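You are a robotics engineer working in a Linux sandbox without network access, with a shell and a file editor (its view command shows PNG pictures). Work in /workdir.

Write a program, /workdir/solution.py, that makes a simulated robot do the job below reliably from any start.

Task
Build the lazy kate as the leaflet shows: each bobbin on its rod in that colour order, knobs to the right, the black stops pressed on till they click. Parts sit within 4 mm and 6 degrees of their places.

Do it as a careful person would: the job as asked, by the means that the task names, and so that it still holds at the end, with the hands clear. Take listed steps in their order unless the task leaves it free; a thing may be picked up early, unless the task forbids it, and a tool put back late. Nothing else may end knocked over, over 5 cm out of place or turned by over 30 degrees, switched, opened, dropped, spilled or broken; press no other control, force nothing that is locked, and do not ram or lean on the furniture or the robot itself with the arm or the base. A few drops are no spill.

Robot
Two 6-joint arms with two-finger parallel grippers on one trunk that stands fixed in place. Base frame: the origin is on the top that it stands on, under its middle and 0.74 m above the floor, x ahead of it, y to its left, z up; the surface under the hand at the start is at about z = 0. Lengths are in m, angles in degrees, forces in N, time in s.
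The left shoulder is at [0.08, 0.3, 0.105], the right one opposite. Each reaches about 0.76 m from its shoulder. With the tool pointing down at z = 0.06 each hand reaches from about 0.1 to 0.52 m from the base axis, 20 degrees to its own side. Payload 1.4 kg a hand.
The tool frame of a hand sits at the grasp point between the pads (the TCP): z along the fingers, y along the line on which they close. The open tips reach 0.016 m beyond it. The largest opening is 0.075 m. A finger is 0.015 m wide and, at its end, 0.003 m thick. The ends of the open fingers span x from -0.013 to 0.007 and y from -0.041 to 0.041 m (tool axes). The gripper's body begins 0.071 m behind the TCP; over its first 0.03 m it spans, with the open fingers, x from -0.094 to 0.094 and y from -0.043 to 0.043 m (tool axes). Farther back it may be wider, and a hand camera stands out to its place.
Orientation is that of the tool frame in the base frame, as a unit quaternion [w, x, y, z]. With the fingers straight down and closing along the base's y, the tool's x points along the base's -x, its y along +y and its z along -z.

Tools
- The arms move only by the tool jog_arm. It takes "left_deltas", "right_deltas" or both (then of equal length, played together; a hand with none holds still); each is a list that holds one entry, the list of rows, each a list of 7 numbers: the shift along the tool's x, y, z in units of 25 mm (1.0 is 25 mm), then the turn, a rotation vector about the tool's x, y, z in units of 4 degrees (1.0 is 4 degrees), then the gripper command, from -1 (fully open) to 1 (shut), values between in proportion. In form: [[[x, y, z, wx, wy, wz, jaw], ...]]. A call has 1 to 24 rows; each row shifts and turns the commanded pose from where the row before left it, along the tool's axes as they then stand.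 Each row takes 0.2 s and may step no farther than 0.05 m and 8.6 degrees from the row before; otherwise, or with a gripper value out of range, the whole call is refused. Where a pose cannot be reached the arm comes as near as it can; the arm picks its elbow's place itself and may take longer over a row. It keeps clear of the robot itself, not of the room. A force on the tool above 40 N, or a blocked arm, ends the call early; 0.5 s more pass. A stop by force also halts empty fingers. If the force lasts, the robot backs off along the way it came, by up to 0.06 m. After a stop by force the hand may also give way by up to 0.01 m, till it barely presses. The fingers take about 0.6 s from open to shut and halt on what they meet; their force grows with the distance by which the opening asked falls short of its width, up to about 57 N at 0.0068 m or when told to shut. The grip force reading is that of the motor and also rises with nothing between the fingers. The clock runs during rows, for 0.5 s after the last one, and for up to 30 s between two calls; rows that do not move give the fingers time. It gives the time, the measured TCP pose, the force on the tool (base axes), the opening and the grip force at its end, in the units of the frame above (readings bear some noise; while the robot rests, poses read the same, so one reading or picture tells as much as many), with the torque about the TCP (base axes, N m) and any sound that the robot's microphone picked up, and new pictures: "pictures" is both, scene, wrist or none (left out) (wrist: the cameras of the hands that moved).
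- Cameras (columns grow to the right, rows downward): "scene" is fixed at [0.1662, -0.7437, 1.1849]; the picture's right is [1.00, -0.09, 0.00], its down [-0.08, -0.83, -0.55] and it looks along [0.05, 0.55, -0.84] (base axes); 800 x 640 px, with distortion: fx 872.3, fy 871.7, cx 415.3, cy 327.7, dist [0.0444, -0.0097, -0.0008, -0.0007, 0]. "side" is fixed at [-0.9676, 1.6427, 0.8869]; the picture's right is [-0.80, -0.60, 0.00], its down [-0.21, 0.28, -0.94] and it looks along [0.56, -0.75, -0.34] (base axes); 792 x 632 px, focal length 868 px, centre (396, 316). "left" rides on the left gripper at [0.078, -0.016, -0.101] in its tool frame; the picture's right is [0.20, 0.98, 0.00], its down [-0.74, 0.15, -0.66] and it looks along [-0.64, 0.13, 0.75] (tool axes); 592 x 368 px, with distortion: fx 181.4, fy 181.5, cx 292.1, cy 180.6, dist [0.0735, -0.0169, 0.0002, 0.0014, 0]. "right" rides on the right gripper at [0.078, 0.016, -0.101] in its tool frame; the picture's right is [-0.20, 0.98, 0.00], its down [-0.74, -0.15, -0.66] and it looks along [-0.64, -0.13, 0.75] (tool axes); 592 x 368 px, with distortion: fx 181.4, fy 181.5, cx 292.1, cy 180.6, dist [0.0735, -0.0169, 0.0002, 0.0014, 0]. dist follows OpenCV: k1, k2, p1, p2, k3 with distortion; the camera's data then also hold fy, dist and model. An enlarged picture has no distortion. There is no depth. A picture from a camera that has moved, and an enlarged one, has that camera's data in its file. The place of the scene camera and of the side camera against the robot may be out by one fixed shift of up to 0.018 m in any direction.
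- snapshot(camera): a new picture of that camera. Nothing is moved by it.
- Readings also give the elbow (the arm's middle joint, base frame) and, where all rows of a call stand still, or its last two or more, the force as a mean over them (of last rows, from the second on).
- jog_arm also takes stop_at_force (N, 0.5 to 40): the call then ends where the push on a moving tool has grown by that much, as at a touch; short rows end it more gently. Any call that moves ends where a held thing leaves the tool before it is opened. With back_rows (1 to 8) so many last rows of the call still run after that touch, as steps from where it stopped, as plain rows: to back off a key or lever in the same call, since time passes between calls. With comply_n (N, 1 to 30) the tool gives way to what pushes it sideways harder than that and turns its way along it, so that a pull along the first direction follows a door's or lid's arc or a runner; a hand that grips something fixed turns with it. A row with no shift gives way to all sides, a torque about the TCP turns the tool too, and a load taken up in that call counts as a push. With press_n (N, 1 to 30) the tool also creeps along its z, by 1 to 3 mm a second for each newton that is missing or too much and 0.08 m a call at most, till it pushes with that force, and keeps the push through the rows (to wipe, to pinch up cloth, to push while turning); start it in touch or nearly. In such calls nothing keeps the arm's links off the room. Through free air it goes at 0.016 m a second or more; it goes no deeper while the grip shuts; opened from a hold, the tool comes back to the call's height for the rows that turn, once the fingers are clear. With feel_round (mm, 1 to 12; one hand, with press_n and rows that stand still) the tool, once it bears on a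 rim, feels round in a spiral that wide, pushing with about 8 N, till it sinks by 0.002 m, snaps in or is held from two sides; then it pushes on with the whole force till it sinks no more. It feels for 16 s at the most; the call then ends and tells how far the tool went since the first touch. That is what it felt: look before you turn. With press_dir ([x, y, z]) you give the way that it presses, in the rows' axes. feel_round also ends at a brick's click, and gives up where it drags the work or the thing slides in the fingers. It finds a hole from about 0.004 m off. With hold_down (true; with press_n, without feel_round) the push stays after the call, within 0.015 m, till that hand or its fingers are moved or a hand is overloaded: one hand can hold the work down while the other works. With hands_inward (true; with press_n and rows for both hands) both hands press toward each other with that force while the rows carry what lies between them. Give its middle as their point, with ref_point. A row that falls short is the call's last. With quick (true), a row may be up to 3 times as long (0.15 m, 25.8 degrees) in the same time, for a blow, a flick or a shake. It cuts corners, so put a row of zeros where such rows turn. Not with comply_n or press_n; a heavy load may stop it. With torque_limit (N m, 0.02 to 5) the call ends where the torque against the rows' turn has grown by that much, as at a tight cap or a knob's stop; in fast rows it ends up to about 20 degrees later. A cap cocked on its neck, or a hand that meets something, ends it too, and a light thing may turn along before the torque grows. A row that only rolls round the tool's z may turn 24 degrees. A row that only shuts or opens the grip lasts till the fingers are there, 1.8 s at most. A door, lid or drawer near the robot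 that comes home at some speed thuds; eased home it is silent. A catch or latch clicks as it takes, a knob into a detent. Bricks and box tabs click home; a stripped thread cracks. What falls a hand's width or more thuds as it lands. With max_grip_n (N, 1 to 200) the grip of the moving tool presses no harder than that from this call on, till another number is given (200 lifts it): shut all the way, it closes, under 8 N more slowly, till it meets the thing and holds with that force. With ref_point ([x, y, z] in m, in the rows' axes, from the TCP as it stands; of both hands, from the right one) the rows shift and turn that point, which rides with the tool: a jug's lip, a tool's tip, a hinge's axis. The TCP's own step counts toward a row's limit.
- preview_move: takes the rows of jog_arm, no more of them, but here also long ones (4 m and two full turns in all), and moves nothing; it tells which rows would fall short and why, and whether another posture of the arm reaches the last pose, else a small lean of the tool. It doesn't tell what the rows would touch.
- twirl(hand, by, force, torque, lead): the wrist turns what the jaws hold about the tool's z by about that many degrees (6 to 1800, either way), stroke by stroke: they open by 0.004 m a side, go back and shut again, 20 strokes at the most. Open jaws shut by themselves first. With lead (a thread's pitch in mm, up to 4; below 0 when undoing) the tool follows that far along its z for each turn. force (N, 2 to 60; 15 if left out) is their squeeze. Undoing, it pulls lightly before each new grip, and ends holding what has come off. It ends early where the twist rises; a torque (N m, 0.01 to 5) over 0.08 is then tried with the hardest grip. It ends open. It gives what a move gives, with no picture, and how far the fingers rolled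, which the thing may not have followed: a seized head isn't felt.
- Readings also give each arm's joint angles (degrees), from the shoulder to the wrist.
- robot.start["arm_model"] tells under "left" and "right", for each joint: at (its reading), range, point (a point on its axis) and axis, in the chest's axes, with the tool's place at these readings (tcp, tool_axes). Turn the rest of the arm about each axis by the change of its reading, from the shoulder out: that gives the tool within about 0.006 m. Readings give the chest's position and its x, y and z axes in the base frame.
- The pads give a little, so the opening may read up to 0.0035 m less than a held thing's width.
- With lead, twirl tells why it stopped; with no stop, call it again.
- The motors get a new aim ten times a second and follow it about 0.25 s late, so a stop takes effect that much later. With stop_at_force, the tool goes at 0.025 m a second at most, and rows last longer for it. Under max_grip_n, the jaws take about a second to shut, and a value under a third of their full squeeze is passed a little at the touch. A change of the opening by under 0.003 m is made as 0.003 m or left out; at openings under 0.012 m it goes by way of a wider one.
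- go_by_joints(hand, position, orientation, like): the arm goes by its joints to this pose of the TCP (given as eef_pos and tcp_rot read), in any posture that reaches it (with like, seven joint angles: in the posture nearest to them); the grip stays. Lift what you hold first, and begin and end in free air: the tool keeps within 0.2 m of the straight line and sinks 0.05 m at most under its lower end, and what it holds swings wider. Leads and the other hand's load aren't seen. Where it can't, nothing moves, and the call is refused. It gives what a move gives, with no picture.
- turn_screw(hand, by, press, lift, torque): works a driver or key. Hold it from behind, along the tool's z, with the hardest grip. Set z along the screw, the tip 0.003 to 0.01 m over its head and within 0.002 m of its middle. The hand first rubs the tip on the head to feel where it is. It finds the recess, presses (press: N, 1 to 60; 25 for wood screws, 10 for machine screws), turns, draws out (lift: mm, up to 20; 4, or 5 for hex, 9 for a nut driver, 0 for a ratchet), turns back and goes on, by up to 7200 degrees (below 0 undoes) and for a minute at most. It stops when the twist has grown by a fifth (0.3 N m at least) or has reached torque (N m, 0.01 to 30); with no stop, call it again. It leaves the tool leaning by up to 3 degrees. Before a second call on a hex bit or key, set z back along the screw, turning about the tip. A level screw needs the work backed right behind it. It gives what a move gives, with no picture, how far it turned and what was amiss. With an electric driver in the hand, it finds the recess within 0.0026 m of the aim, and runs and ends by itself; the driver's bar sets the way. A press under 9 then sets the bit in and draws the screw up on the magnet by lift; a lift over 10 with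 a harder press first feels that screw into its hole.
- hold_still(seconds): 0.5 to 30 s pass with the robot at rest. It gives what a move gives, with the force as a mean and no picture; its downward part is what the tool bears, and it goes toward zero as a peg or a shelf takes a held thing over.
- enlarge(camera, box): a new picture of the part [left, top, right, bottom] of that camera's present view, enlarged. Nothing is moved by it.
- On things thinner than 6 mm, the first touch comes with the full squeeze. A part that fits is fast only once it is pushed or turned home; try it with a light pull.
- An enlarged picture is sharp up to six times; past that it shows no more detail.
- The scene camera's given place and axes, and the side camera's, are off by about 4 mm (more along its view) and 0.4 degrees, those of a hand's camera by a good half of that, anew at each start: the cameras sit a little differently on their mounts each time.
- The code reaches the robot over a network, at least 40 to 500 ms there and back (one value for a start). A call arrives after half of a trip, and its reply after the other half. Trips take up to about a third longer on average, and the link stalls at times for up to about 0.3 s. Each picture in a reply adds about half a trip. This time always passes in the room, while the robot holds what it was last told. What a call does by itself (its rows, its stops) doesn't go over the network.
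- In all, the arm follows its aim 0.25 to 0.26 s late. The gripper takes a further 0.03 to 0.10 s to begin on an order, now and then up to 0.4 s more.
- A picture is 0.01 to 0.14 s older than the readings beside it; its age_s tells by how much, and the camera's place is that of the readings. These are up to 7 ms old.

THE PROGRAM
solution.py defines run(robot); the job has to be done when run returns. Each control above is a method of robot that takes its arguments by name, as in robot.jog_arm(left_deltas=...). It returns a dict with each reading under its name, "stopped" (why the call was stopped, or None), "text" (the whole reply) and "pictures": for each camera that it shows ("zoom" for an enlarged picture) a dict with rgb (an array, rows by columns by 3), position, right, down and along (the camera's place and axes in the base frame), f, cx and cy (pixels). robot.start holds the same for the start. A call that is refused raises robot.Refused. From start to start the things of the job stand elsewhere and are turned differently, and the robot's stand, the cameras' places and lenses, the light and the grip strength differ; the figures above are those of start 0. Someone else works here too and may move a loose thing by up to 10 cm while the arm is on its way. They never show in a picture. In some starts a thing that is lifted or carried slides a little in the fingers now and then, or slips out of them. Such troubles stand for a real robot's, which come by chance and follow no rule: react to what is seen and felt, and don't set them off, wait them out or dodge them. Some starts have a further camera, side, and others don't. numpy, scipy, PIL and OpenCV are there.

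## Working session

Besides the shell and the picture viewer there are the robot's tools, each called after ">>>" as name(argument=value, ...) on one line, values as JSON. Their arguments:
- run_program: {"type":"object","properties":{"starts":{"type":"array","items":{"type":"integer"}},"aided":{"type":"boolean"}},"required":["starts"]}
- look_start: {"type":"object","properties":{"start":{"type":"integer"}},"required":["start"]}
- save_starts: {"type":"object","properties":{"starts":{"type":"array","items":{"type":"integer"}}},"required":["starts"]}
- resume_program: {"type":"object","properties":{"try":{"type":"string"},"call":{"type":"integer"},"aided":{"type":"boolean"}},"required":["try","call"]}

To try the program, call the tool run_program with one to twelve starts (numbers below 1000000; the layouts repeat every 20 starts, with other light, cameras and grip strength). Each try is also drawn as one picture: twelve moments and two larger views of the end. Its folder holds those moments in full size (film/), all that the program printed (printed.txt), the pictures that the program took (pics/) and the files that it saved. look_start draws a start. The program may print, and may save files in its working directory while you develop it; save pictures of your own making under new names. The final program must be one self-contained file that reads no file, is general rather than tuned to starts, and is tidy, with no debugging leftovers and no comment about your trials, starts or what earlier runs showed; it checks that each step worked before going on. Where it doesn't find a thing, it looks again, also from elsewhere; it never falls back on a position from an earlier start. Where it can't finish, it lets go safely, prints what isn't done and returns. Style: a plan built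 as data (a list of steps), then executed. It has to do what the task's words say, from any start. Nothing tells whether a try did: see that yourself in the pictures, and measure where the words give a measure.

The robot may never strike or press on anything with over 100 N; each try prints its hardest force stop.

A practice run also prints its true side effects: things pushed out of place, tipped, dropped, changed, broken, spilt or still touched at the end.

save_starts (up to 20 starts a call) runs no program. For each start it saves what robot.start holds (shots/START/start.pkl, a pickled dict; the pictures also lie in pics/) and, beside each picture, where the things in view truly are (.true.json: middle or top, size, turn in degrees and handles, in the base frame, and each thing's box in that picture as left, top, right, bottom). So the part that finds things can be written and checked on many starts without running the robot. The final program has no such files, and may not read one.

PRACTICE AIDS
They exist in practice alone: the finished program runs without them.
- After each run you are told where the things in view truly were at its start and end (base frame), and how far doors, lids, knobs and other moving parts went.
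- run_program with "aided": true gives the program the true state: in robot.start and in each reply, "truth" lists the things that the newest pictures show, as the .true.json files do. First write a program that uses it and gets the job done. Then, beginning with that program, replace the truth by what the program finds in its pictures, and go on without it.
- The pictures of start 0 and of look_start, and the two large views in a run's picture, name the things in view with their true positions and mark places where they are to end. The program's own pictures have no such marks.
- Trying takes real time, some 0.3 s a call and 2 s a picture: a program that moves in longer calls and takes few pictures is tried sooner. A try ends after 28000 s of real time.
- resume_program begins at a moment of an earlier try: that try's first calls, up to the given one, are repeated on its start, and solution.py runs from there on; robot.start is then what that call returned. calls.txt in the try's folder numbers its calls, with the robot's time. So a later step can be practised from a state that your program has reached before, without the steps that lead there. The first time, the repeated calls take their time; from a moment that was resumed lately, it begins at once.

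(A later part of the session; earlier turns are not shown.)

```bash
cd /workdir && cat src/d_vision.py
```

```text
# ---------------------------------------------------------------- what is where, and how surely

class Node:
    """A rigid thing or a camera, placed against its parent. Its unknowns are a twist in its own axes."""
    size = 6

    def __init__(self, name, local, shape=None, parent=None):
        self.name, self.local, self.shape, self.parent = name, local, shape, parent
        self.slot = slice(0, 0)

    @property
    def T(self):
        return self.local if self.parent is None else self.parent.T @ self.local

    def basis(self):
        return np.eye(6)[:, :self.size]

    def nudge(self, step):
        self.local = self.local @ twist_pose(self.basis() @ step)

    def memento(self):
        return self.local

    def restore(self, memento):
        self.local = memento


class View:
    """A picture and the node of the camera that took it."""

    def __init__(self, picture, camera):
        self.camera, self.rgb = camera, picture["rgb"]
        self.focus = np.array([picture["f"], picture.get("fy", picture["f"])])
        self.centre = np.array([picture["cx"], picture["cy"]]) + PIXEL_ORIGIN
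        self.dist = picture.get("dist")
        self.extent = np.array(self.rgb.shape[1::-1])
        self.smooth = cv2.GaussianBlur(self.rgb.astype(np.float32), (0, 0), 0.6)

    def pixels(self, points):
        """Pixels of points that are given in the camera's frame."""
        p = points[..., :2] / np.maximum(points[..., 2:], 1e-3)
        if self.dist is not None:
            k1, k2, p1, p2, _ = self.dist
            x, y = p[..., 0], p[..., 1]
            r2 = np.minimum(x * x + y * y, 3.5)
            gain = 1 + k1 * r2 + k2 * r2 * r2
            p = np.stack([x * gain + 2 * p1 * x * y + p2 * (r2 + 2 * x * x),
                          y * gain + 2 * p2 * x * y + p1 * (r2 + 2 * y * y)], -1)
        return p * self.focus + self.centre

    def inside(self, uv, margin):
        return np.all((uv > margin) & (uv < self.extent - 1 - margin), -1)

    def colours(self, uv, image=None):
        uv = uv.astype(np.float32)
        return cv2.remap(self.smooth if image is None else image, uv[..., 0], uv[..., 1], cv2.INTER_LINEAR,
                         borderMode=cv2.BORDER_REPLICATE)


PIXEL_ORIGIN = -0.5


def camera_pose(picture):
    return pose(picture["position"], square(np.array([picture["right"], picture["down"], picture["along"]]).T))


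def edge_odds(step, expected, known):
    """Log odds that a step of tone is the expected edge rather than a plain face or another edge."""
    def density(centre, width):
        return np.exp(-0.5 * np.sum(((step - centre) / width) ** 2, -1)) / np.prod(width, -1)

    chroma = np.linalg.norm(expected[..., 1:], axis=-1, keepdims=True)
    width = np.concatenate([0.35 + 0.2 * np.abs(expected[..., :1]) + 0.1 * chroma,
                            0.07 + 0.15 * chroma + 0.15 * np.abs(expected[..., 1:])], -1)
    any_edge = density(0, np.array([0.7, 0.3, 0.3]))
    plain = density(0, np.array([0.06, 0.035, 0.035]))
    this_edge = np.where(known, density(0.85 * expected, width), any_edge)
    return np.clip(np.log((0.9 * this_edge + 0.1 * any_edge + 1e-9) / (0.3 * plain + 0.7 * any_edge + 1e-9)) + 1, -2, 4)


class Marks:
    """Points on the edges that a view should show, with the step of tone to expect across each."""

    def __init__(self, world, view, things, spacing, reach):
        self.view, self.things = view, things
        camera = view.camera.T
        rows = []
        for index, thing in enumerate(things):
            T = inv(camera) @ thing.T
            outline = thing.shape.outline(inv(T)[:3, 3])
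            points = apply(T, outline[:, :3])
            uv = view.pixels(points)
            seen = (points[:, 2] > 0.015) & view.inside(uv, 3)
            outline, points, uv = outline[seen], points[seen], uv[seen]
            along = view.pixels(points + outline[:, 3:6] @ T[:3, :3].T) - uv
            hollow = view.pixels(points + 0.1 * MM * outline[:, 6:] @ T[:3, :3].T) - uv
            travelled = np.cumsum(np.linalg.norm(along, axis=1)) // spacing
            pick = np.flatnonzero(np.diff(travelled, prepend=0))
            normal = unit(along)[:, ::-1] * [1, -1]
            rows.append(np.c_[np.full(len(uv), index), outline[:, :3], points, uv, normal,
                              np.sign(np.sum(hollow * normal, 1))][pick])
        rows = np.vstack(rows)
        points, normal = rows[:, 4:7], rows[:, 9:11]
        aside = np.c_[normal, np.zeros(len(rows))] * points[:, 2:] * reach / view.focus[0]
        rays = unit(np.vstack([points, points + aside, points - aside])) @ camera[:3, :3].T
        core, look, owner, screened = (a.reshape(3, len(rows), *a.shape[1:]) for a in world.cast(camera[:3, 3], rays))
        own = np.array([world.nodes.index(t) for t in things])[rows[:, 0].astype(int)]
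        for side, sign in ((1, 1), (2, -1)):
            look[side, (rows[:, 11] == sign) & (owner[side] == own), 0] -= 0.75
        distance = np.linalg.norm(points, axis=1)
        keep = (core[0] > distance - 0.1 * MM) & np.all(screened > distance, 0)
        expected = (look[1] - look[2])[keep]
        self.known = ~np.isnan(expected[:, 0])
        self.expected = np.nan_to_num(expected)
        self.owner, self.local = rows[keep, 0].astype(int), rows[keep, 1:4]
        self.normal = normal[keep]

    def __len__(self):
        return len(self.owner)

    def linearise(self, world):
        """The marks' pixels, and how they move with the world's unknowns."""
        to_camera = inv(self.view.camera.T)
        own_motion = world.motion(self.view.camera)
        uv, jacobian = np.zeros((len(self), 2)), np.zeros((len(self), 2, world.count))
        for index, thing in enumerate(self.things):
            mine = self.owner == index
            points = apply(to_camera @ thing.T, self.local[mine])
            uv[mine] = self.view.pixels(points)
            by_shift = np.stack([self.view.pixels(points + 1e-5 * axis) - uv[mine] for axis in (X, Y, Z)], -1) / 1e-5
            by_twist = np.concatenate([by_shift, np.cross(points[:, None], by_shift)], -1)
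            jacobian[mine] = by_twist @ (adjoint(to_camera) @ (world.motion(thing) - own_motion))
        return uv, jacobian

    def odds(self, uv, reach, image=None):
        """Edge odds with the marks at these pixels (marks by trials by 2)."""
        aside = reach * self.normal[:, None]
        step = tone(self.view.colours(uv + aside, image)) - tone(self.view.colours(uv - aside, image))
        return np.where(self.view.inside(uv, 1), edge_odds(step, self.expected[:, None], self.known[:, None, None][..., 0]), -0.5)

    def candidates(self, uv, span, count=4):
        """The clearest edges along each mark's normal: their offsets in pixels and their odds."""
        offsets = np.arange(-span - 2.5, span + 2.6, 0.5)
        track = uv[:, None] + offsets[:, None] * self.normal[:, None]
        tangent = (self.normal[:, ::-1] * [-1, 1])[:, None]
        profile = sum(self.view.colours(track + k * tangent) for k in (-1.5, 0, 1.5)) / 3
        slope = np.linalg.norm(profile[:, 6:-2] - profile[:, 2:-6], axis=-1)
        tones = tone(profile)
        odds = edge_odds(tones[:, 8:] - tones[:, :-8], self.expected[:, None], self.known[:, None])[:, 1:-1]
        before, here, after = slope[:, :-2], slope[:, 1:-1], slope[:, 2:]
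        odds[(here <= before) | (here < after) | (here < 4) | ~self.view.inside(track[:, 5:-5], 2)] = -np.inf
        best = np.argsort(-odds, 1)[:, :count]
        place = offsets[5:-5] + 0.25 * (before - after) / np.minimum(before - 2 * here + after, -1e-6)
        return np.take_along_axis(place, best, 1), np.take_along_axis(odds, best, 1)


class World:
    """All nodes with one joint covariance, corrected by fitting edges to pictures (an iterated Kalman filter)."""

    def __init__(self):
        self.nodes, self.count, self.cov = [], 0, np.zeros((0, 0))
        self.random = np.random.default_rng(0)

    def add(self, node, deviation=()):
        node.slot = slice(self.count, self.count + node.size)
        self.nodes.append(node)
        self.count += node.size
        self.cov = np.pad(self.cov, (0, node.size))
        self.loosen(node, deviation)
        return node

    def loosen(self, node, deviation, frame=None):
        """Grow less sure of the node; the deviations are along its own axes or those of another frame."""
        root = np.diag(deviation) if frame is None else adjoint(inv(node.T) @ frame) * deviation
        self.cov[node.slot, node.slot] += root @ root.T

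    def motion(self, node):
        """The node's twist in the base frame per unit of each unknown."""
        result = np.zeros((6, self.count))
        while node is not None:
            result[:, node.slot] = adjoint(node.T) @ node.basis()
            node = node.parent
        return result

    def hand_over(self, node, parent):
        """Let the node ride with another parent from now on."""
        change = np.eye(self.count)
        change[node.slot] = adjoint(inv(node.T)) @ (self.motion(node) - self.motion(parent))
        node.local = node.T if parent is None else inv(parent.T) @ node.T
        node.parent = parent
        self.cov = change @ self.cov @ change.T

    def put(self, node, parent, local, deviation):
        """Forget where the node was thought to be, and place it anew."""
        node.parent, node.local = parent, local
        self.cov[node.slot], self.cov[:, node.slot] = 0, 0
        self.loosen(node, deviation)

    def doubt(self, node, against, point=(0, 0, 0)):
        """Standard deviations (mm, degrees) of a point of the node against another node, in the latter's axes."""
        frame = pose(apply(node.T, np.asarray(point) * MM), against.T[:3, :3])
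        J = adjoint(inv(frame)) @ (self.motion(node) - self.motion(against))
        return np.sqrt(np.maximum(np.diag(J @ self.cov @ J.T), 0)) / spread(1, 1)

    def cast(self, eye, rays):
        """Per ray: distance to the first core, tone and node of the first face, distance to the first screen."""
        depth, core, screened = np.full((3, len(rays)), np.inf)
        look, owner = np.full((len(rays), 3), np.nan), np.full(len(rays), -1)
        for index, node in enumerate(self.nodes):
            if node.shape is None:
                continue
            T = node.T
            for near, entry, deep, face, material in node.shape.hits(apply(inv(T), eye), rays @ T[:3, :3]):
                if material == SCREEN:
                    screened[near] = np.minimum(screened[near], entry)
                    continue
                core[near] = np.minimum(core[near], deep)
                first = entry < depth[near]
                depth[near[first]], owner[near[first]] = entry[first], index
                shade = 0.4 * (face[first] @ T[2, :3] - 1)
                look[near[first]] = np.nan if material == UNKNOWN else tone(COLOURS[material]) + shade[:, None] * X
        return core, look, owner, screened

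    def memento(self):
        return [node.memento() for node in self.nodes], self.cov.copy()

    def restore(self, memento):
        for node, kept in zip(self.nodes, memento[0]):
            node.restore(kept)
        self.cov = memento[1].copy()

    def fit(self, views, things):
        """Correct all unknowns so that the edges of these things lie on those in the views."""
        values, vectors = np.linalg.eigh(self.cov)
        root = (vectors * np.sqrt(np.maximum(values, 0)))[:, values > 1e-13]
        start = self.memento()

        def move_to(state):
            self.restore(start)
            step = root @ state
            for node in self.nodes:
                if node.size:
                    node.nudge(step[node.slot])

        def sight(spacing, reach):
            marks = [m for m in (Marks(self, view, things, spacing, reach) for view in views) if len(m)]
            return [(m, uv, jacobian @ root) for m in marks for uv, jacobian in [m.linearise(self)]]

        state, covariance = np.zeros(root.shape[1]), np.eye(root.shape[1])
        sights = sight(7, 3)
        if not sights:
            return {}
        blur = np.percentile(np.concatenate([np.linalg.norm(J, axis=(1, 2)) for _, _, J in sights]), 80)
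        while blur > 2.5:
            reach = float(np.clip(blur / 2.5, 2.5, 9))
            state, covariance = self._gather(sight(max(9, 2 * reach), reach), state, covariance, reach)
            move_to(state)
            blur = 0 if reach < 4 else 1.2 * reach
        for widths in ((3, 2.2, 1.6, 1.2, 1), (1.4, 1, 0.8, 0.6, 0.6)):
            sights = sight(6, 2)
            if not sights:
                break
            state, covariance, support = self._settle(sights, state, widths)
            move_to(state)
        self.cov = root @ covariance @ root.T
        self.surprise = np.linalg.norm(state)
        self.sights = sights
        return support if sights else {}

    def search(self, view, things, reach, step, yaws, count):
        """The likeliest places of things that moved together on the table, as poses of the first of them."""
        first, kept, found = things[0], things[0].local, []
        image = cv2.GaussianBlur(view.smooth, (0, 0), 1.2)
        ticks = np.arange(-reach, reach + 1, step) * MM
        offsets = np.stack(np.meshgrid(ticks, ticks, [0]), -1).reshape(-1, 3)
        to_camera, start = inv(view.camera.T), first.T
        for yaw in yaws:
            turned = pose(start[:3, 3], turn(Z, yaw)[:3, :3] @ start[:3, :3])
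            first.local = kept @ inv(start) @ turned
            marks = Marks(self, view, things, 9, 3)
            if len(marks):
                points = np.vstack([apply(things[i].T, p) for i, p in zip(marks.owner, marks.local)])
                score = np.concatenate([marks.odds(view.pixels(apply(to_camera, points[:, None] + part)), 3, image).sum(0)
                                        for part in np.array_split(offsets, len(offsets) // 1000 + 1)])
                grid = score.reshape(len(ticks), -1).astype(np.float32)
                peaks = np.flatnonzero(grid == cv2.dilate(grid, np.ones((5, 5))))
                found += [(score[i], pose(offsets[i]) @ turned) for i in peaks[np.argsort(-score[peaks])[:count]]]
        first.local = kept
        return sorted(found, key=lambda pair: -pair[0])[:count]

    def _gather(self, sights, state, covariance, reach):
        """Random search, narrowing step by step, for the state with the best edge odds."""
        images = [cv2.GaussianBlur(m.view.smooth, (0, 0), reach / 2.5) for m, _, _ in sights]
        flat = np.vstack([J.reshape(-1, len(state)) for _, _, J in sights])
        root = np.linalg.cholesky(covariance)
        _, gains, directions = np.linalg.svd(flat @ root, full_matrices=False)
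        axes = root @ directions[gains > 0.5 * np.sqrt(len(flat) / 2)].T if gains[0] > 0.5 * np.sqrt(len(flat) / 2) else root @ directions[:1].T
        trials = self.random.normal(size=(900, axes.shape[1])) * 1.2
        trials[0] = 0
        for _ in range(7):
            score = -0.5 * np.sum((state + trials @ axes.T) ** 2, 1) * 4
            for (marks, uv, J), image in zip(sights, images):
                moved = uv[:, None] + np.einsum("nij,tj->nti", J @ axes, trials, optimize=True)
                score += np.maximum(marks.odds(moved, reach, image), -0.5).sum(0)
            elite = trials[np.argsort(-score)[:24]]
            parents = elite[self.random.integers(0, 24, (3, 300))]
            parents[0] = elite[(24 * self.random.random(300) ** 2).astype(int)]
            trials = np.vstack([elite, parents[0] + 0.4 * (parents[1] - parents[2])
                                + 0.02 * self.random.normal(size=parents[0].shape)])
        narrow = flat.T @ flat / (len(flat) * (reach / 4) ** 2)
        return state + axes @ elite[0], np.linalg.inv(np.eye(len(state)) + narrow)

    def _settle(self, sights, origin, widths):
        """Least squares on the nearest fitting edges, with a narrowing tolerance."""
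        found = [m.candidates(uv, np.ceil(3 * widths[0])) for m, uv, _ in sights]
        offsets, odds = (np.vstack(a) for a in zip(*found))
        J = np.vstack([np.einsum("ni,nij->nj", m.normal, jacobian) for m, _, jacobian in sights])
        owners = np.concatenate([m.owner for m, _, _ in sights])
        state = origin
        for width in widths:
            misses = offsets - (J @ (state - origin))[:, None]
            belief = np.exp(np.minimum(odds, 2.5) - 0.5 * (misses / width) ** 2)
            belief /= belief.sum(1, keepdims=True) + 1
            weight = belief.sum(1)
            goal = (belief * offsets).sum(1) / (weight + 1e-9) + J @ origin
            trust = weight / (EDGE_NOISE * width / widths[-1]) ** 2
            covariance = np.linalg.inv(np.eye(len(state)) + J.T @ (J * trust[:, None]))
            state = covariance @ (J.T @ (trust * goal))
        self.residuals = goal - J @ state, weight
        things = sights[0][0].things
        return state, covariance, {thing: (float(np.sum(weight[owners == i] > 0.4)), int(np.sum(owners == i)))
                                   for i, thing in enumerate(things)}


EDGE_NOISE = 1.2
```

```bash
cd /workdir && cat src/e_arms.py; cat hook.py x3.py build.py lg.sh
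```

```text
# ---------------------------------------------------------------- the arms

JOINTS = [0, 1, 3, 4, 5, 6]
JOINT_DOUBT = np.array([1, 1, 1.2, 2.5, 2.2, 2.2]) * DEG
STIFFNESS = np.array([290, 290, 290, 13.5, 13.5, 13.5])  # N m per radian
PLAY = spread(1.0, 0.35)
FULL_OPENING = 75


class Hand(Node):
    """A gripper. Its unknowns are the offsets of the six joint readings and a play that changes as it moves."""
    size = 12

    def __init__(self, side, start):
        super().__init__(side, np.eye(4))
        model, chest = start["arm_model"][side], pose(start["chest position"], np.transpose(start["chest axes"]))
        self.zero, self.limits = np.radians(model["at"])[JOINTS], np.radians(model["range"])[JOINTS]
        self.pivots = apply(chest, np.array(model["point"])[JOINTS])
        self.axes = unit(np.array(model["axis"])[JOINTS]) @ chest[:3, :3].T
        self.home = chest @ pose(model["tcp"], square(np.transpose(model["tool_axes"])))
        self.errors = np.zeros(12)
        self.read(start)
        self.command, self.asked_opening, self.held = self.reading, FULL_OPENING, None
        self.mount = inv(self.reading) @ camera_pose(start["pictures"][side])

    def chain(self, joints):
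        """The tool's pose, its twist per joint and the joints' places."""
        R, t, axes, pivots = np.eye(3), np.zeros(3), [], []
        for axis, pivot, angle in zip(self.axes, self.pivots, joints - self.zero):
            axes.append(R @ axis)
            pivots.append(R @ pivot + t)
            R = R @ rot(axis * angle)
            t = pivots[-1] - R @ pivot
        T = pose(t, R) @ self.home
        return T, np.c_[np.cross(axes, T[:3, 3] - pivots) @ T[:3, :3], axes @ T[:3, :3]].T, np.array(pivots)

    def solve(self, T):
        """The joint readings at which the tool truly has this pose, or None."""
        joints = self.zero.copy()
        joints[0] = np.arctan2(*(T[1::-1, 3] - self.pivots[0, 1::-1]))
        for _ in range(50):
            now, jacobian, _ = self.chain(joints)
            miss = pose_twist(inv(now) @ T)
            if np.abs(miss).max() < 1e-4:
                return joints - self.errors[:6]
            step = np.linalg.solve(jacobian.T @ jacobian + 1e-5 * np.eye(6), jacobian.T @ miss)
            joints += step * min(1, 0.5 / np.abs(step).max())
        return None

    def nearest(self, T, slack=3):
        """Joint readings within their ranges that put the tool at this place, turned as nearly as can be."""
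        low, high = (self.limits + np.array([slack, -slack]) * DEG).T
        joints, weights = self.solve(T), np.repeat([1, 0.01], 3)
        if joints is not None and np.all((low <= joints) & (joints <= high)):
            return joints
        joints = np.clip(self.zero if joints is None else joints, low, high)
        for _ in range(30):
            now, jacobian, _ = self.chain(joints + self.errors[:6])
            jacobian, miss = weights[:, None] * jacobian, weights * pose_twist(inv(now) @ T)
            free = np.ones(6, bool)
            for _ in range(3):
                step = np.linalg.solve((jacobian * free).T @ (jacobian * free) + 2e-5 * np.eye(6), miss @ jacobian * free)
                free &= ~((joints <= low) & (step < 0) | (joints >= high) & (step > 0))
            joints = np.clip(joints + step * min(1, 0.3 / (np.abs(step).max() + 1e-9)), low, high)
        return joints

    def tool(self, joints):
        """The tool's true pose at these joint readings."""
        return self.chain(joints + self.errors[:6])[0]

    def feasible(self, T, slack=3):
        return self.tool(self.nearest(T, slack))

    def pushing(self, T, force, point):
        """The pose to ask of the soft joints so that the tool stays at T while it pushes so at a point."""
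        joints = self.nearest(T, 0)
        now, jacobian, _ = self.chain(joints + self.errors[:6])
        wrench = np.r_[force @ T[:3, :3], np.cross(point - T[:3, 3], force) @ T[:3, :3]]
        return T @ inv(now) @ self.tool(joints + wrench @ jacobian / STIFFNESS)

    def slack(self, T):
        """Degrees left to the nearest joint limit at this pose."""
        joints = self.solve(T)
        return -90 if joints is None else np.min([joints - self.limits[:, 0], self.limits[:, 1] - joints]) / DEG

    def error(self, joints):
        """The true pose of the tool as seen from the pose that is read."""
        return inv(self.chain(joints)[0]) @ self.chain(joints + self.errors[:6])[0] @ twist_pose(self.errors[6:])

    def reading_at(self, T):
        joints = self.solve(T)
        return T @ inv(self.error(self.joints if joints is None else joints))

    def presumed_command(self):
        """What the joints are aiming at after a call that fell short, as the force tells."""
        if np.linalg.norm(self.force) < 10:
            return self.reading
        return self.reading_at(self.pushing(self.T, -self.force, self.T[:3, 3]))

    def grips(self, part):
        return -5 < self.opening - part.kind.width < 2

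    def read(self, reply):
        w, *xyz = reply[self.name + "_tcp_rot"]
        self.reading = pose(reply[self.name + "_eef_pos"], Rotation.from_quat([*xyz, w]).as_matrix())
        self.joints = np.radians(reply[self.name + "_joint angles"])[JOINTS]
        self.force = np.array(reply[self.name + "_force"])
        self.opening = reply[self.name + "_grip_width"] / MM
        self.shape = gripper_shape(round(self.opening, 1))
        self.twists = np.c_[self.chain(self.joints + self.errors[:6])[1], np.eye(6)]
        self.restore(self.errors)

    def basis(self):
        return self.twists

    def nudge(self, step):
        self.restore(self.errors + step)

    def memento(self):
        return self.errors

    def restore(self, memento):
        self.errors = memento
        self.local = self.reading @ self.error(self.joints)


class Setback(Exception):
    """Something didn't go as planned; the step is to be tried again."""


class Scenery(Node):
    """Something that is only in the way."""
    size = 0


class Rig:
    """The robot's motions and cameras, which keep the world model up to date."""

    def __init__(self, robot):
        self.robot, self.world, self.clicks = robot, World(), 0
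        self.left, self.right = self.hands = [Hand(side, robot.start) for side in ("left", "right")]
        for hand in self.hands:
            self.world.add(hand, np.r_[JOINT_DOUBT, PLAY])
            hand.camera = self.world.add(Node(hand.name, hand.mount, parent=hand), spread(2, 0.25))
            hand.links = self.world.add(Scenery("links", np.eye(4), link_shape(hand.chain(hand.joints)[2])))
        self.scene = self.world.add(Node("scene", camera_pose(robot.start["pictures"]["scene"])), spread(7, 0.4))
        self.lenses = {camera: View(robot.start["pictures"][camera.name], camera)
                       for camera in (self.scene, self.left.camera, self.right.camera)}

    def call(self, tool, **arguments):
        reply = getattr(self.robot, tool)(**arguments)
        self.clicks += len(re.findall("heard:.*(?:snap|click)", reply["text"]))
        for hand in self.hands:
            joints = hand.joints
            hand.read(reply)
            keep = np.r_[np.ones(6), np.full(6, np.exp(-np.linalg.norm(hand.joints - joints) / (50 * DEG)))]
            hand.restore(hand.errors * keep)
            self.world.cov[hand.slot] *= keep[:, None]
            self.world.cov[:, hand.slot] *= keep
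            self.world.loosen(hand, np.r_[np.zeros(6), PLAY * np.sqrt(1.01 - keep[-1] ** 2)])
            hand.links.shape = link_shape(hand.chain(hand.joints)[2])
        return reply

    def play(self, tracks):
        """Send each hand along its list of commanded poses; tells whether all of them were within reach."""
        count = max(map(len, tracks.values()))
        for first in range(0, count, 24):
            pieces = {hand: [hand.command] + [track[min(k, len(track) - 1)] for k in range(first, min(first + 24, count))]
                      for hand, track in tracks.items()}
            rows = {hand.name + "_deltas": [[[*(pose_twist(inv(A) @ B) / spread(25, 4)).tolist(),
                                              1 - 2 * hand.asked_opening / FULL_OPENING]
                                             for A, B in zip(piece, piece[1:])]] for hand, piece in pieces.items()}
            reply = self.call("jog_arm", **rows)
            short = [hand for hand in pieces if reply["stopped"] or f"{hand.name} hand out of reach" in reply["text"]]
            for hand, piece in pieces.items():
                hand.command = hand.presumed_command() if hand in short else piece[-1]
            if reply["stopped"]:
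                raise Setback(reply["stopped"])
            for hand in self.hands:
                if hand.held and not hand.grips(hand.held):
                    raise Setback(f"the {hand.held.name} slipped from the fingers")
            if short:
                return False
        return True

    def move(self, paths, speed=25):
        """Move the hands through true poses, by at most `speed` millimetres a row."""
        return self.play({hand: glide([hand.command] + [hand.reading_at(T) for T in path], speed, min(speed / 3, 8))
                          for hand, path in paths.items()})

    def nudge(self, hand, goals, speed):
        """As `move`, but reckoned from where the hand has come to rest, so that its lag is kept out."""
        lag = hand.command @ inv(hand.reading)
        self.play({hand: glide([hand.command] + [lag @ hand.reading_at(T) for T in goals], speed, speed / 2)})

    def settle(self, hand, goal, mm=1.0, degrees=0.6, point=np.eye(4)):
        """Work a point that rides with the hand towards its goal, against the friction of the joints."""
        for _ in range(4):
            miss = gap(hand.T @ point, goal @ point)
            if miss[0] < mm and miss[1] < degrees:
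                break
            share = np.clip(1 - 1 / max(miss[0], 1), 0.55, 1)
            self.play({hand: glide([hand.command, hand.command @ inv(hand.T) @ blend(hand.T, goal, share)], 4, 2)})

    def grip(self, hand, opening):
        hand.asked_opening = opening
        self.play({hand: [hand.command] * 2})

    def clearance(self, hand, T, ignore=(), opening=None, limit=14):
        """Millimetres between the hand at this pose, with what it holds, and all else."""
        points = apply(T, gripper_shape(round(hand.opening if opening is None else opening)).skin)
        if hand.held:
            points = np.vstack([points, apply(T @ hand.held.local, hand.held.shape.skin)])
        room = min(limit * MM, points[:, 2].min())
        for node in self.world.nodes:
            if node.shape is not None and node not in (hand, hand.links, hand.held, *ignore):
                room = node.shape.distance(points, node.T, room)
        return room / MM

    def route(self, hand, goal):
        """Poses that take the hand up, across by its joints and down to the goal, clear of all that is in the way."""
        opening = hand.opening if hand.held else max(hand.opening, hand.asked_opening)
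        if hand.slack(goal) < 0:
            raise Setback(f"the {hand.name} hand can't reach its goal")
        rooms = [self.clearance(hand, T, opening=opening) - 3 for T in (hand.T, goal)]
        for margin in (10, 4, -5):
            for height in np.arange(max(hand.T[2, 3], goal[2, 3]), 0.26, 0.012):
                first, last = (hand.nearest(pose((*T[:2, 3], height), T[:3, :3])) for T in (hand.T, goal))
                count = int(max(np.abs(last - first).max() / (6 * DEG), gap(hand.tool(first), hand.tool(last))[0] / 22)) + 1
                across = [hand.tool(joints) for joints in np.linspace(first, last, count + 1)]
                up, down = glide([hand.T, across[0]], 22, 6)[:-1], glide([across[-1], goal], 22, 6)
                legs = (across, margin), (up, min(margin, rooms[0])), (down, min(margin, rooms[1]))
                if all(self.clearance(hand, T, opening=opening) >= room for leg, room in legs for T in leg):
                    return [hand.feasible(T, 1) for T in up] + across + [hand.feasible(T, 1) for T in down[:-1]] + [goal]
        raise Setback(f"the {hand.name} hand has no free way")

    def travel(self, hand, goal):
        for _ in range(2):
            self.move({hand: self.route(hand, goal)}, 28)
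            if np.any(np.greater(gap(hand.reading, hand.command), (6, 2.5))):
                hand.command = hand.reading
            if np.all(np.less(gap(hand.T, goal), (7, 3))):
                return
        raise Setback(f"the {hand.name} hand didn't get to its goal")

    def picture(self, camera, points=None, zoom=1.0):
        """A view from a camera, enlarged round these points by `zoom` at the most."""
        lens = self.lenses[camera]
        if points is None:
            picture = self.robot.snapshot(camera=camera.name)["pictures"][camera.name]
        else:
            uv = np.clip(lens.pixels(apply(inv(camera.T), np.atleast_2d(points))), 0, lens.extent)
            half = lens.extent / 2 * np.clip(np.max(1.1 * np.ptp(uv, axis=0) / lens.extent), 1 / zoom, 1)
            middle = np.clip((uv.min(0) + uv.max(0)) / 2, half, lens.extent - half)
            box = np.r_[middle - half, middle + half].tolist()
            picture = self.robot.enlarge(camera=camera.name, box=box)["pictures"]["zoom"]
        if camera.parent is not None:
            hand = camera.parent
            hand.reading = camera_pose(picture) @ inv(hand.mount)
            hand.restore(hand.errors)
        return View(picture, camera)


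# ================================================================ development only
import pickle as _pk, time as _time, os as _os, sys as _sys, types as _types, glob as _glob
np.set_printoptions(precision=1, suppress=True, linewidth=220)
_S = dict(n=0, t=0, t0=_time.time(), fit=0)
def log(*a): _flush(None); print(*a, file=open("log.txt", "a"))
def tw(T): return pose_twist(T) / spread(1, 1)
_TRUTH = []
def _watch(r):
    """Aided runs: note things that are seen at a new place, away from the hands."""
    j = _S.get("job")
    for t in r.get("truth") or []:
        c = np.array(t.get("centre", t.get("top", (0, 0, 0))), float)
        if j is None or not any(w in t["name"] for w in ("bobbin", "side board", "stop", "post", "kate base")): continue
        mine = [p for p in j.parts.values() if p.name.split()[-1] == t["name"].split()[-1]]
        d = min(np.linalg.norm(p.corners().mean(0) - c) for p in mine)
        if d > 0.018 and not any(n == t["name"] and np.linalg.norm(c - o) < 0.004 for n, o in _TRUTH):
            _TRUTH.append((t["name"], c)); log("TRUTH", _S["n"], round(d / MM), {k: v for k, v in t.items() if k != "box"})
class _Proxy:
    def __init__(s, r): s._r = r; s.start = r.start; s.Refused = r.Refused
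    def __getattr__(s, k):
        f = getattr(s._r, k)
        def g(**kw):
            _S["n"] += 1
            r = f(**kw); _watch(r); return r
        return g
_call = Rig.call
_REC = []
def _flush(self):
    if "pending" not in _S: return
    n, kw, r, rows = _S.pop("pending")
    o = f"#{n} t={r['time']} " + " ".join(f"{k}={v}" for k, v in kw.items() if "deltas" not in k) + (f" STOP[{r['stopped'][:150]}]" if r["stopped"] else "")
    for h, T, reading, joints, force, opening in rows:
        d = np.r_[(reading[:3, 3] - h.command[:3, 3]) / MM, rotvec(reading[:3, :3] @ h.command[:3, :3].T) / DEG]
        o += f" | {h.name[0]}{len(kw.get(h.name + '_deltas', [[]])[0])} at {T[:3, 3] / MM} off {d} F {force} w {opening:.1f}"
        _REC.append(dict(n=n, side=h.name, command=h.command, reading=reading, joints=joints, force=force, torque=r[h.name + "_torque"]))
    skip = ("time", "left_", "right_", "chest", "stopped", "left joints", "right joints")
    print(o, *["<" + l[:420] + ">" for l in r["text"].split("\n") if l and not l.startswith(skip)], file=open("log.txt", "a"))
def _logged(self, tool, **kw):
    _flush(self)
    r = _call(self, tool, **kw); _S["t"] = r["time"]; _S["job"] = self
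    _S["pending"] = (_S["n"], kw, r, [(h, h.T, h.reading, h.joints, h.force, h.opening) for h in self.hands if h.name + "_deltas" in kw or kw.get("hand") == h.name])
    return r
Rig.call = _logged
_fit = World.fit
def _drawn(self, views, things):
    t = _time.process_time(); sup = _fit(self, views, things); _S["fit"] += 1; t = _time.process_time() - t
    _os.makedirs("fit", exist_ok=True)
    for k, (m, _, _) in enumerate(self.sights if sup else []):
        im = m.view.rgb.copy(); uv, _ = m.linearise(self); off, odds = m.candidates(uv, 3); ok = ((np.abs(off) < 1) & (odds > 0)).any(1)
        for p, o in zip(np.round(uv).astype(int), ok):
            if 0 <= p[0] < im.shape[1] and 0 <= p[1] < im.shape[0]: im[p[1], p[0]] = (0, 255, 0) if o else (255, 0, 255)
        cv2.imwrite(f"fit/{_S['n']:03d}_{k}{m.view.camera.name}.png", im[:, :, ::-1])
    log(f"#{_S['n']} fit {t:.1f}s surprise {self.surprise:.1f} " + " ".join(f"{''.join(w[:3] for w in n.name.split())}:{a:.0f}/{b}" for n, (a, b) in sup.items() if b > 15 and (a < 0.7 * b or n.parent is not None and n.parent.name != 'tray' or n.name == 'base')))
    return sup
World.fit = _drawn
def checkpoint(job, tag=""):
    _flush(None); _pk.dump(_REC, open("rec.pkl", "wb"))
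    state = dict(n=_S["n"], t=_S["t"], cov=job.world.cov, placing={k: p.placing for k, p in job.parts.items()}, nodes=[(n.name, n.memento(), None if n.parent is None else job.world.nodes.index(n.parent)) for n in job.world.nodes],
                 hands=[(h.command, h.asked_opening, None if h.held is None else job.world.nodes.index(h.held), h.mount) for h in job.hands], tag=tag,
                 extra={k: v for k, v in vars(job).items() if k in ("clicked", "hands_ready")})
    _pk.dump(state, open(f"state_{_S['n']:03d}.pkl", "wb")); log(f"=== checkpoint {_S['n']} {tag} t={_S['t']} real={_time.time() - _S['t0']:.0f}")
def revive(robot):
    """A Job as it was at the call from which this try resumes."""
    run, n = open("/workdir/resume.txt").read().split()
    state = _pk.load(open(f"/workdir/runs/{run}/state_{int(n):03d}.pkl", "rb"))
    now = robot.start; robot.start = _pk.load(open(f"/workdir/runs/{run}/start.pkl", "rb")); _pk.dump(robot.start, open("start.pkl", "wb"))
    job = Job(robot); N = job.world.nodes
    for h in job.hands: h.read(now if "left_eef_pos" in now else robot.hold_still(seconds=0.5)); h.links.shape = link_shape(h.chain(h.joints)[2])
    for node, (name, m, p) in zip(N, state["nodes"]): node.parent = None if p is None else N[p]; node.restore(m)
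    for h, (c, o, held, mount) in zip(job.hands, state["hands"]): h.command, h.asked_opening, h.held, h.mount = c, o, None if held is None else N[held], mount
    for k, p in state.get("placing", {}).items(): job.parts[k].placing = p
    job.world.cov = state["cov"]; vars(job).update(state["extra"]); _S["n"] = state["n"]
    return job, state["tag"]
def begin(robot):
    robot = _Proxy(robot)
    if robot.start.get("time", 1) > 0.5 or "arm_model" not in robot.start: return revive(robot)
    _pk.dump({k: v for k, v in robot.start.items()}, open("start.pkl", "wb"))
    return Job(robot), None
def run(robot):
    import traceback
    j, tag = begin(robot)
    first = 0 if tag is None else int(tag.split()[0]) + 1
    for k, step in enumerate(PLAN):
        if k < first: continue
        for attempt in range(3):
            try:
                if attempt: j.recover()
                step.action(j, *[j.parts[n] for n in step.parts]); break
            except Setback as e:
                log("SETBACK", k, e); print("setback", k, str(e)[:150])
            except Exception as e:
                log("FAILED", k, traceback.format_exc()); print("failed", k, e); return
        else: return
        checkpoint(j, f"{k} {step.action.__name__} {step.parts}")
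import sys,glob
src=''.join(open(f).read() for f in sorted(glob.glob('/workdir/src/*.py')))
if len(sys.argv)>1: src+=open('/workdir/hook.py').read()+open(sys.argv[1]).read()
open('/workdir/solution.py','w').write(src); compile(src,'solution.py','exec')
#!/bin/bash
# lg.sh run from to : compact log between two call numbers
awk -v a=$2 -v b=$3 '/^#/{n=substr($1,2)+0} n>=a && n<=b' runs/$1/log.txt | grep -v ^TRUTH | sed -e 's/ t=[0-9.]*//; s/  */ /g; s/\[ /[/g; s/ \]/]/g' | cut -c1-${4:-150}
```

```bash
cd /workdir && for s in 2 4 9 13; do echo "=== $s"; grep -E "^(pressed|check post|SETBACK|REFIT|=== checkpoint|line up post)" runs/011_start$s/log.txt | tail -14 | cut -c1-170; done; ls runs/011_start9 | head -40; cat runs/011_start9/printed.txt | head -30
```

```text
=== 2
SETBACK 9 the post isn't in its place
line up post [6.  1.2] [0.7 0.1]
line up post [0.9 0.1] [1.4 0.3]
line up post [1.3 0.3] [1.1 0.3]
line up post [1.4 0.2] [0.9 0.3]
pressed [ 0.3 -0.2  5.6  0.2  2.  -0.5]
REFIT post (86.0, 159) (124.0, 160) [-0.1 -1.2 -9.  -1.7  0.1  4.5]
check post [ 0.1 -1.5 -3.6 -1.4 -0.1  5. ] (124.0, 160)
SETBACK 9 the post isn't in its place
line up post [4.7 1.1] [0.5 0.2]
line up post [1.2 0.5] [0.4 0.3]
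pressed [-0.1  0.  -3.   0.2  2.2 -1.3]
check post [-0.1 -0.1 -3.4 -0.8 -0.1 -0.5] (118.0, 147)
SETBACK 9 the post isn't in its place
=== 4
=== checkpoint 135 3 thread ['teal bobbin', 'far rod'] t=199.6 real=575
REFIT yellow bobbin (28.0, 55) (41.0, 55) [-0.1  3.9  0.1  0.2 -0.   0.1]
REFIT yellow bobbin (39.0, 70) (53.0, 70) [ 0.5 -5.9 -0.7  0.1  0.  -0.5]
SETBACK 4 the yellow bobbin isn't in its place
=== checkpoint 215 4 thread ['yellow bobbin', 'middle rod'] t=305.3 real=915
=== checkpoint 276 5 thread ['red bobbin', 'near rod'] t=385.1 real=1136
=== checkpoint 314 6 press_stop ['far stop', 'far rod'] t=429.0 real=1280
=== checkpoint 355 7 press_stop ['middle stop', 'middle rod'] t=476.8 real=1441
=== checkpoint 395 8 press_stop ['near stop', 'near rod'] t=523.9 real=1570
line up post [2.  0.9] [1.1 0.1]
line up post [1.1 0.5] [0.  0.3]
pressed [ 0.  -0.3 -3.5 -0.7 -0.1 -0.4]
check post [ 0.2 -0.6 -3.2 -0.3 -0.1 -0.8] (116.0, 151)
=== checkpoint 433 9 plant_post ['post'] t=574.6 real=1676
=== 9
=== checkpoint 70 2 stand_board ['left board'] t=117.1 real=326
=== checkpoint 131 3 thread ['teal bobbin', 'far rod'] t=196.0 real=542
=== checkpoint 189 4 thread ['yellow bobbin', 'middle rod'] t=277.5 real=750
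SETBACK 5 the near rod didn't enter the right board
=== checkpoint 262 5 thread ['red bobbin', 'near rod'] t=369.1 real=1016
=== checkpoint 298 6 press_stop ['far stop', 'far rod'] t=411.4 real=1154
=== checkpoint 337 7 press_stop ['middle stop', 'middle rod'] t=458.2 real=1305
=== checkpoint 375 8 press_stop ['near stop', 'near rod'] t=503.7 real=1456
line up post [3.5 0.5] [0.7 0.3]
pressed [ 0.1  3.  10.3 -0.6 -0.1  0.3]
check post [ 0.3  2.7 10.5 -0.3  1.6 -0.8] (37.0, 145)
SETBACK 9 the post isn't in its place
SETBACK 9 the post isn't where it was
SETBACK 9 the post isn't where it was
=== 13
=== checkpoint 10 0 find_kit [] t=27.9 real=67
=== checkpoint 42 1 stand_board ['right board'] t=81.5 real=234
=== checkpoint 71 2 stand_board ['left board'] t=134.1 real=394
=== checkpoint 131 3 thread ['teal bobbin', 'far rod'] t=225.1 real=641
=== checkpoint 188 4 thread ['yellow bobbin', 'middle rod'] t=313.2 real=886
=== checkpoint 253 5 thread ['red bobbin', 'near rod'] t=407.6 real=1136
=== checkpoint 286 6 press_stop ['far stop', 'far rod'] t=453.1 real=1280
=== checkpoint 322 7 press_stop ['middle stop', 'middle rod'] t=503.9 real=1453
=== checkpoint 353 8 press_stop ['near stop', 'near rod'] t=549.2 real=1571
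line up post [1.  0.3] [0.4 0.1]
pressed [-0.2  0.7 -3.2 -0.6  0.6  1.1]
check post [ 0.   0.7 -3.1 -1.4 -0.   0.1] (80.0, 119)
=== checkpoint 382 9 plant_post ['post'] t=596.7 real=1671
calls.txt
film
film.png
fit
log.txt
pics
printed.txt
rec.pkl
solution.py
start.pkl
state_010.pkl
state_040.pkl
state_070.pkl
state_131.pkl
state_189.pkl
state_262.pkl
state_298.pkl
state_337.pkl
state_375.pkl
setback 5 the near rod didn't enter the right board
setback 9 the post isn't in its place
setback 9 the post isn't where it was
setback 9 the post isn't where it was
```

```bash
cd /workdir && ./lg.sh 011_start9 392 412 175; echo; ./lg.sh 011_start13 368 382 175; grep -n "checkpoint" runs/011_start2/log.txt | tail -1
```

```text
#393 fit 0.7s surprise 4.6 bas:201/263 lefboa:9/31 redbob:30/111 nearod:15/19 pos:75/144
#393 fit 0.2s surprise 0.4 pos:74/148
#394 | l1 at [199.9 105.1 81.1] off [0.8 -0.8 -3.9 0. -0. -0.4] F [-0.1 0.9 -0.9] w 10.5
#395 | l1 at [200. 106. 81.4] off [1.2 -0.2 -4.7 0.1 0.1 -0.4] F [0.4 -0.9 -1.5] w 10.5
#396 | l1 at [200.3 105.2 82.7] off [1.7 -0.7 -4.3 0. 0. -0.4] F [-0.8 0.7 -1.] w 10.5
#397 | l1 at [199.8 104.8 83.1] off [1.6 -1.3 -4.1 0. 0.1 -0.1] F [0. -0.6 -0.7] w 10.5
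line up post [3.5 0.5] [0.7 0.3]
#398 | l18 at [198.6 106.5 78.7] off [0.7 1.8 -1.5 0.1 -0. -0.] F [-1. 1.8 5.9] w 10.5
#399 | l8 at [197.7 110.9 72.1] off [-1.9 5.3 5.8 1.1 -0.1 0.1] F [-1.6 -3.2 26.9] w 10.7
#400 | l3 at [197.8 110.3 72.7] off [-0.6 7.6 6. 2.1 -0.1 0.] F [-2. -1.1 26.] w 10.5
#401 | l2 at [199. 109.6 75.2] off [1.2 -0.7 2.6 -0.4 -0.4 0.] F [-0.3 -2. 18.3] w 10.5
#403 fit 1.1s surprise 3.8 bas:187/238 lefboa:8/31 yelbob:17/19 redbob:29/104 nearod:16/19 pos:79/156
#403 fit 0.2s surprise 0.4 pos:76/158
pressed [0.1 3. 10.3 -0.6 -0.1 0.3]
#404 | l2 at [198.8 110.1 70.9] off [0.9 0.1 -2.3 0.2 -0.1 0.] F [-1.1 0.6 2.] w 23.5
#405 | l7 at [200.9 109.6 132.8] off [1.2 -0.4 -5.1 0.3 -0. 0.1] F [-0.3 1.9 -2.] w 23.5
#407 fit 1.0s surprise 5.0 bas:225/276 rigboa:13/32 lefboa:19/58 yelbob:20/34 redbob:82/163 nearod:15/19 pos:37/145
#407 fit 0.3s surprise 3.0 pos:33/122
check post [0.3 2.7 10.5 -0.3 1.6 -0.8] (37.0, 145)
SETBACK 9 the post isn't in its place
#408 | l5 at [204.6 115.6 138.3] off [0.8 -0.1 -3.4 0.3 -0.3 0.3] F [1.5 -1.6 1.6] w 26.5
#410 fit 1.1s surprise 5.2 bas:173/203 rigboa:126/149 lefboa:158/196 teabob:51/72 yelbob:98/152 redbob:117/268 farsto:29/33 midsto:33/38 neasto:35/48 pos:33/150
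#410 fit 0.3s surprise 1.4 pos:44/149
SETBACK 9 the post isn't where it was
#411 | l3 at [206.1 114.4 137.2] off [0.6 -0.4 -3.4 0.4 -0.2 0.1] F [0.9 -1.2 0.8] w 26.5

#368 fit 0.7s surprise 2.4 bas:201/252 lefboa:13/26 yelbob:7/16 redbob:20/105 pos:83/139
#368 fit 0.2s surprise 0.4 pos:78/136
#369 | l1 at [212.5 49. 81.9] off [0.1 1. -1.1 0.3 -0.2 -0.4] F [-0.9 0. 0.6] w 10.8
#370 | l1 at [212.1 49.1 82.1] off [-0.2 1.2 -1.3 0.2 -0.1 -0.3] F [0.5 -2.3 0.5] w 10.8
#371 | l1 at [212.4 49.1 82.] off [0. 1.5 -1.7 0.2 -0. -0.3] F [-0.5 0.7 -0.1] w 10.8
#372 | l1 at [212.5 48.6 82.3] off [0.2 1.3 -1.8 0.1 0. -0.3] F [-2.1 2.8 -1.2] w 10.8
line up post [1. 0.3] [0.4 0.1]
#373 | l17 at [211.3 46.6 75.4] off [-0.9 1.4 -1.9 0.1 0.3 -0.3] F [-1.5 3.1 -1.4] w 10.8
#374 | l7 at [212.6 48.5 64.2] off [0.1 -0.2 -1.4 -0.1 0.1 0.3] F [-0.3 -2.4 2.1] w 10.8
#375 | l5 at [211.6 48. 62.7] off [-1.4 6.3 5.5 1.4 -0.1 -0.] F [-1. 1.1 16.6] w 10.6
#376 | l2 at [212.2 48.4 63.8] off [0.4 0.4 1. -0.1 -0.2 0.] F [0.9 -0.9 6.9] w 10.8
#378 fit 1.0s surprise 3.2 bas:178/231 lefboa:4/21 yelbob:15/18 redbob:33/77 pos:73/153
#378 fit 0.2s surprise 0.3 pos:78/149
pressed [-0.2 0.7 -3.2 -0.6 0.6 1.1]
#379 | l2 at [212. 49.9 62.2] off [-0.2 1. -0.9 0.1 -0.1 0.] F [-2.2 1.8 -0.7] w 23.5
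#380 | l7 at [214.4 49.3 122.8] off [0.5 -0.7 -3.3 0.1 -0. -0.] F [-1.7 0.5 -2.4] w 23.5
#382 fit 0.7s surprise 3.4 bas:213/279 rigboa:22/26 lefboa:18/38 yelbob:17/31 redbob:77/142 pos:80/119
#382 fit 0.2s surprise 0.5 pos:78/119
check post [0. 0.7 -3.1 -1.4 -0. 0.1] (80.0, 119)
=== checkpoint 382 9 plant_post ['post'] real=1671
436:=== checkpoint 357 8 press_stop ['near stop', 'near rod'] t=556.5 real=1516
```

```bash
cd /workdir && ls runs/011_start9/fit | tail -22 | tr '\n' ' '; cat sheet.py; cat dims.json | head -60
```

```text
355_0left.png 358_0left.png 358_1left.png 360_0left.png 365_0left.png 375_0left.png 375_1right.png 378_0left.png 378_1left.png 386_0left.png 390_0left.png 390_1right.png 393_0left.png 393_1right.png 403_0left.png 403_1right.png 407_0left.png 407_1right.png 410_0left.png 410_1left.png 413_0left.png 413_1left.png import sys,cv2,numpy as np,glob
def sheet(files,out,cols=3,w=None):
    ims=[]
    for f in files:
        a=cv2.imread(f)
        if w: a=cv2.resize(a,(w,int(a.shape[0]*w/a.shape[1])),interpolation=cv2.INTER_AREA)
        cv2.putText(a,f.split('/')[-1][:-4],(3,14),0,0.5,(0,255,0),1); ims.append(a)
    H=max(a.shape[0] for a in ims);W=max(a.shape[1] for a in ims)
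    S=np.zeros((H*((len(ims)+cols-1)//cols),W*cols,3),np.uint8)
    for i,a in enumerate(ims): S[i//cols*H:i//cols*H+a.shape[0],i%cols*W:i%cols*W+a.shape[1]]=a
    cv2.imwrite(out,S)
if __name__=='__main__':
    d=sys.argv[1]; cols=int(sys.argv[2])
    sheet([sorted(glob.glob(f'{d}/{n}*.png'))[0] for n in sys.argv[3:]],'/workdir/view/s.png',cols)
{"slot_y": 50.96827349055011, "slot_w": 12.57201216042556, "slot_l": 200.68924413347068, "slot_x": 12.06568070538809, "ph_x": -106.8669774544483, "ph_r": 6.3315401273115155, "hole_p": 67.99355817705076, "hole_z": 11.976985538234782, "hole_r": 3.4002723531703314, "fl_in": 37.314601134623146, "fl_c": 0.9695509085093577, "bore": 4.150770054317021, "y_end": 19.916432520078317, "y_mid": 21.971993877915946, "y_h": 22.60826226311937, "k_out": -11.475838882933628, "k_in": 12.71518826626304, "k_co": 3.018858135101801, "k_ro": 7.969941693805041, "k_ci": 2.916541324979674, "k_ri": 8.866049767343645, "sh_r": 2.952989645433099, "tip": 141.79238749664108, "tip_l": 4.853026793220989, "tip_r": 0.33575179828833035, "rod_y": -377.46826311792387, "rod_z": 26.834522023374173, "s_c": 4.002814833657526, "s_r": 7.943913348917062, "s_hole": 2.7591712115558376, "s_y": 265.52325604710876, "p_top": 78.55766587954766, "p_r": 5.888326767002633, "p_c": 0.9956409743204908, "ring_z": 87.94671746867878, "ring_R": 9.623593548891039, "ring_r": 7.553782573378973, "mat_x": 281.8622776206211, "mat_y": 851.0019728453732, "br_x": 21.018556360886276, "br_w": 5.828618502134203, "br_h": 4.2333733151297475, "br_l": 91.76758254420794, "sr_x": 10.54320252935374, "sr_w": 3.8310505943493105, "sr_h": 2.1762507882623594, "sr_l": 19.75518421322379, "dr_y": 10.372432556950827, "dr_w": 6.96191786715194, "dr_h": 11.140778428517484, "dr_l": 119.57154924606334, "pb_w": 31.700765969630424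, "pb_h": 17.3402676432398, "fb_y": -261.6969851074081, "fb_w": 7.892472119211342, "fb_h": 19.279365725511656, "fb_l": 194.21626758448127, "rb_y": -377.75483338151656, "rb_w": 7.8988887028612105, "rb_h": 11.255810155554618, "rb_l": 193.67550374351333, "base_l": 247.7778788874707, "base_w": 143.94155318736776, "base_h": 19.736743088267076, "board_l": 199.69498069955725, "board_w": 12.010992921538037, "board_h": 61.547102548916406, "fl_r": 26.972517660641483, "fl_out": 42.6136174736493, "k_r": 11.020025214164505, "s_R": 10.93685911293418, "s_l": 9.559793498584968, "br_o": -3.781468794440216, "sr_o": -1.798862844931252, "rod_x": 0.2574742393500862, "bob_x": 0.581614979037241, "bob_z": -0.6446137479515227, "stop_x": 0.1979996534509558, "stop_z": -0.572724816239403, "post_x": 0.20976283885032682, "post_y": 0.11932249024085251}
```

```bash
cd /workdir && python3 sheet.py runs/011_start9/fit 2 393_0 393_1 403_0 403_1 407_0 407_1
```

```text
(no output)
```

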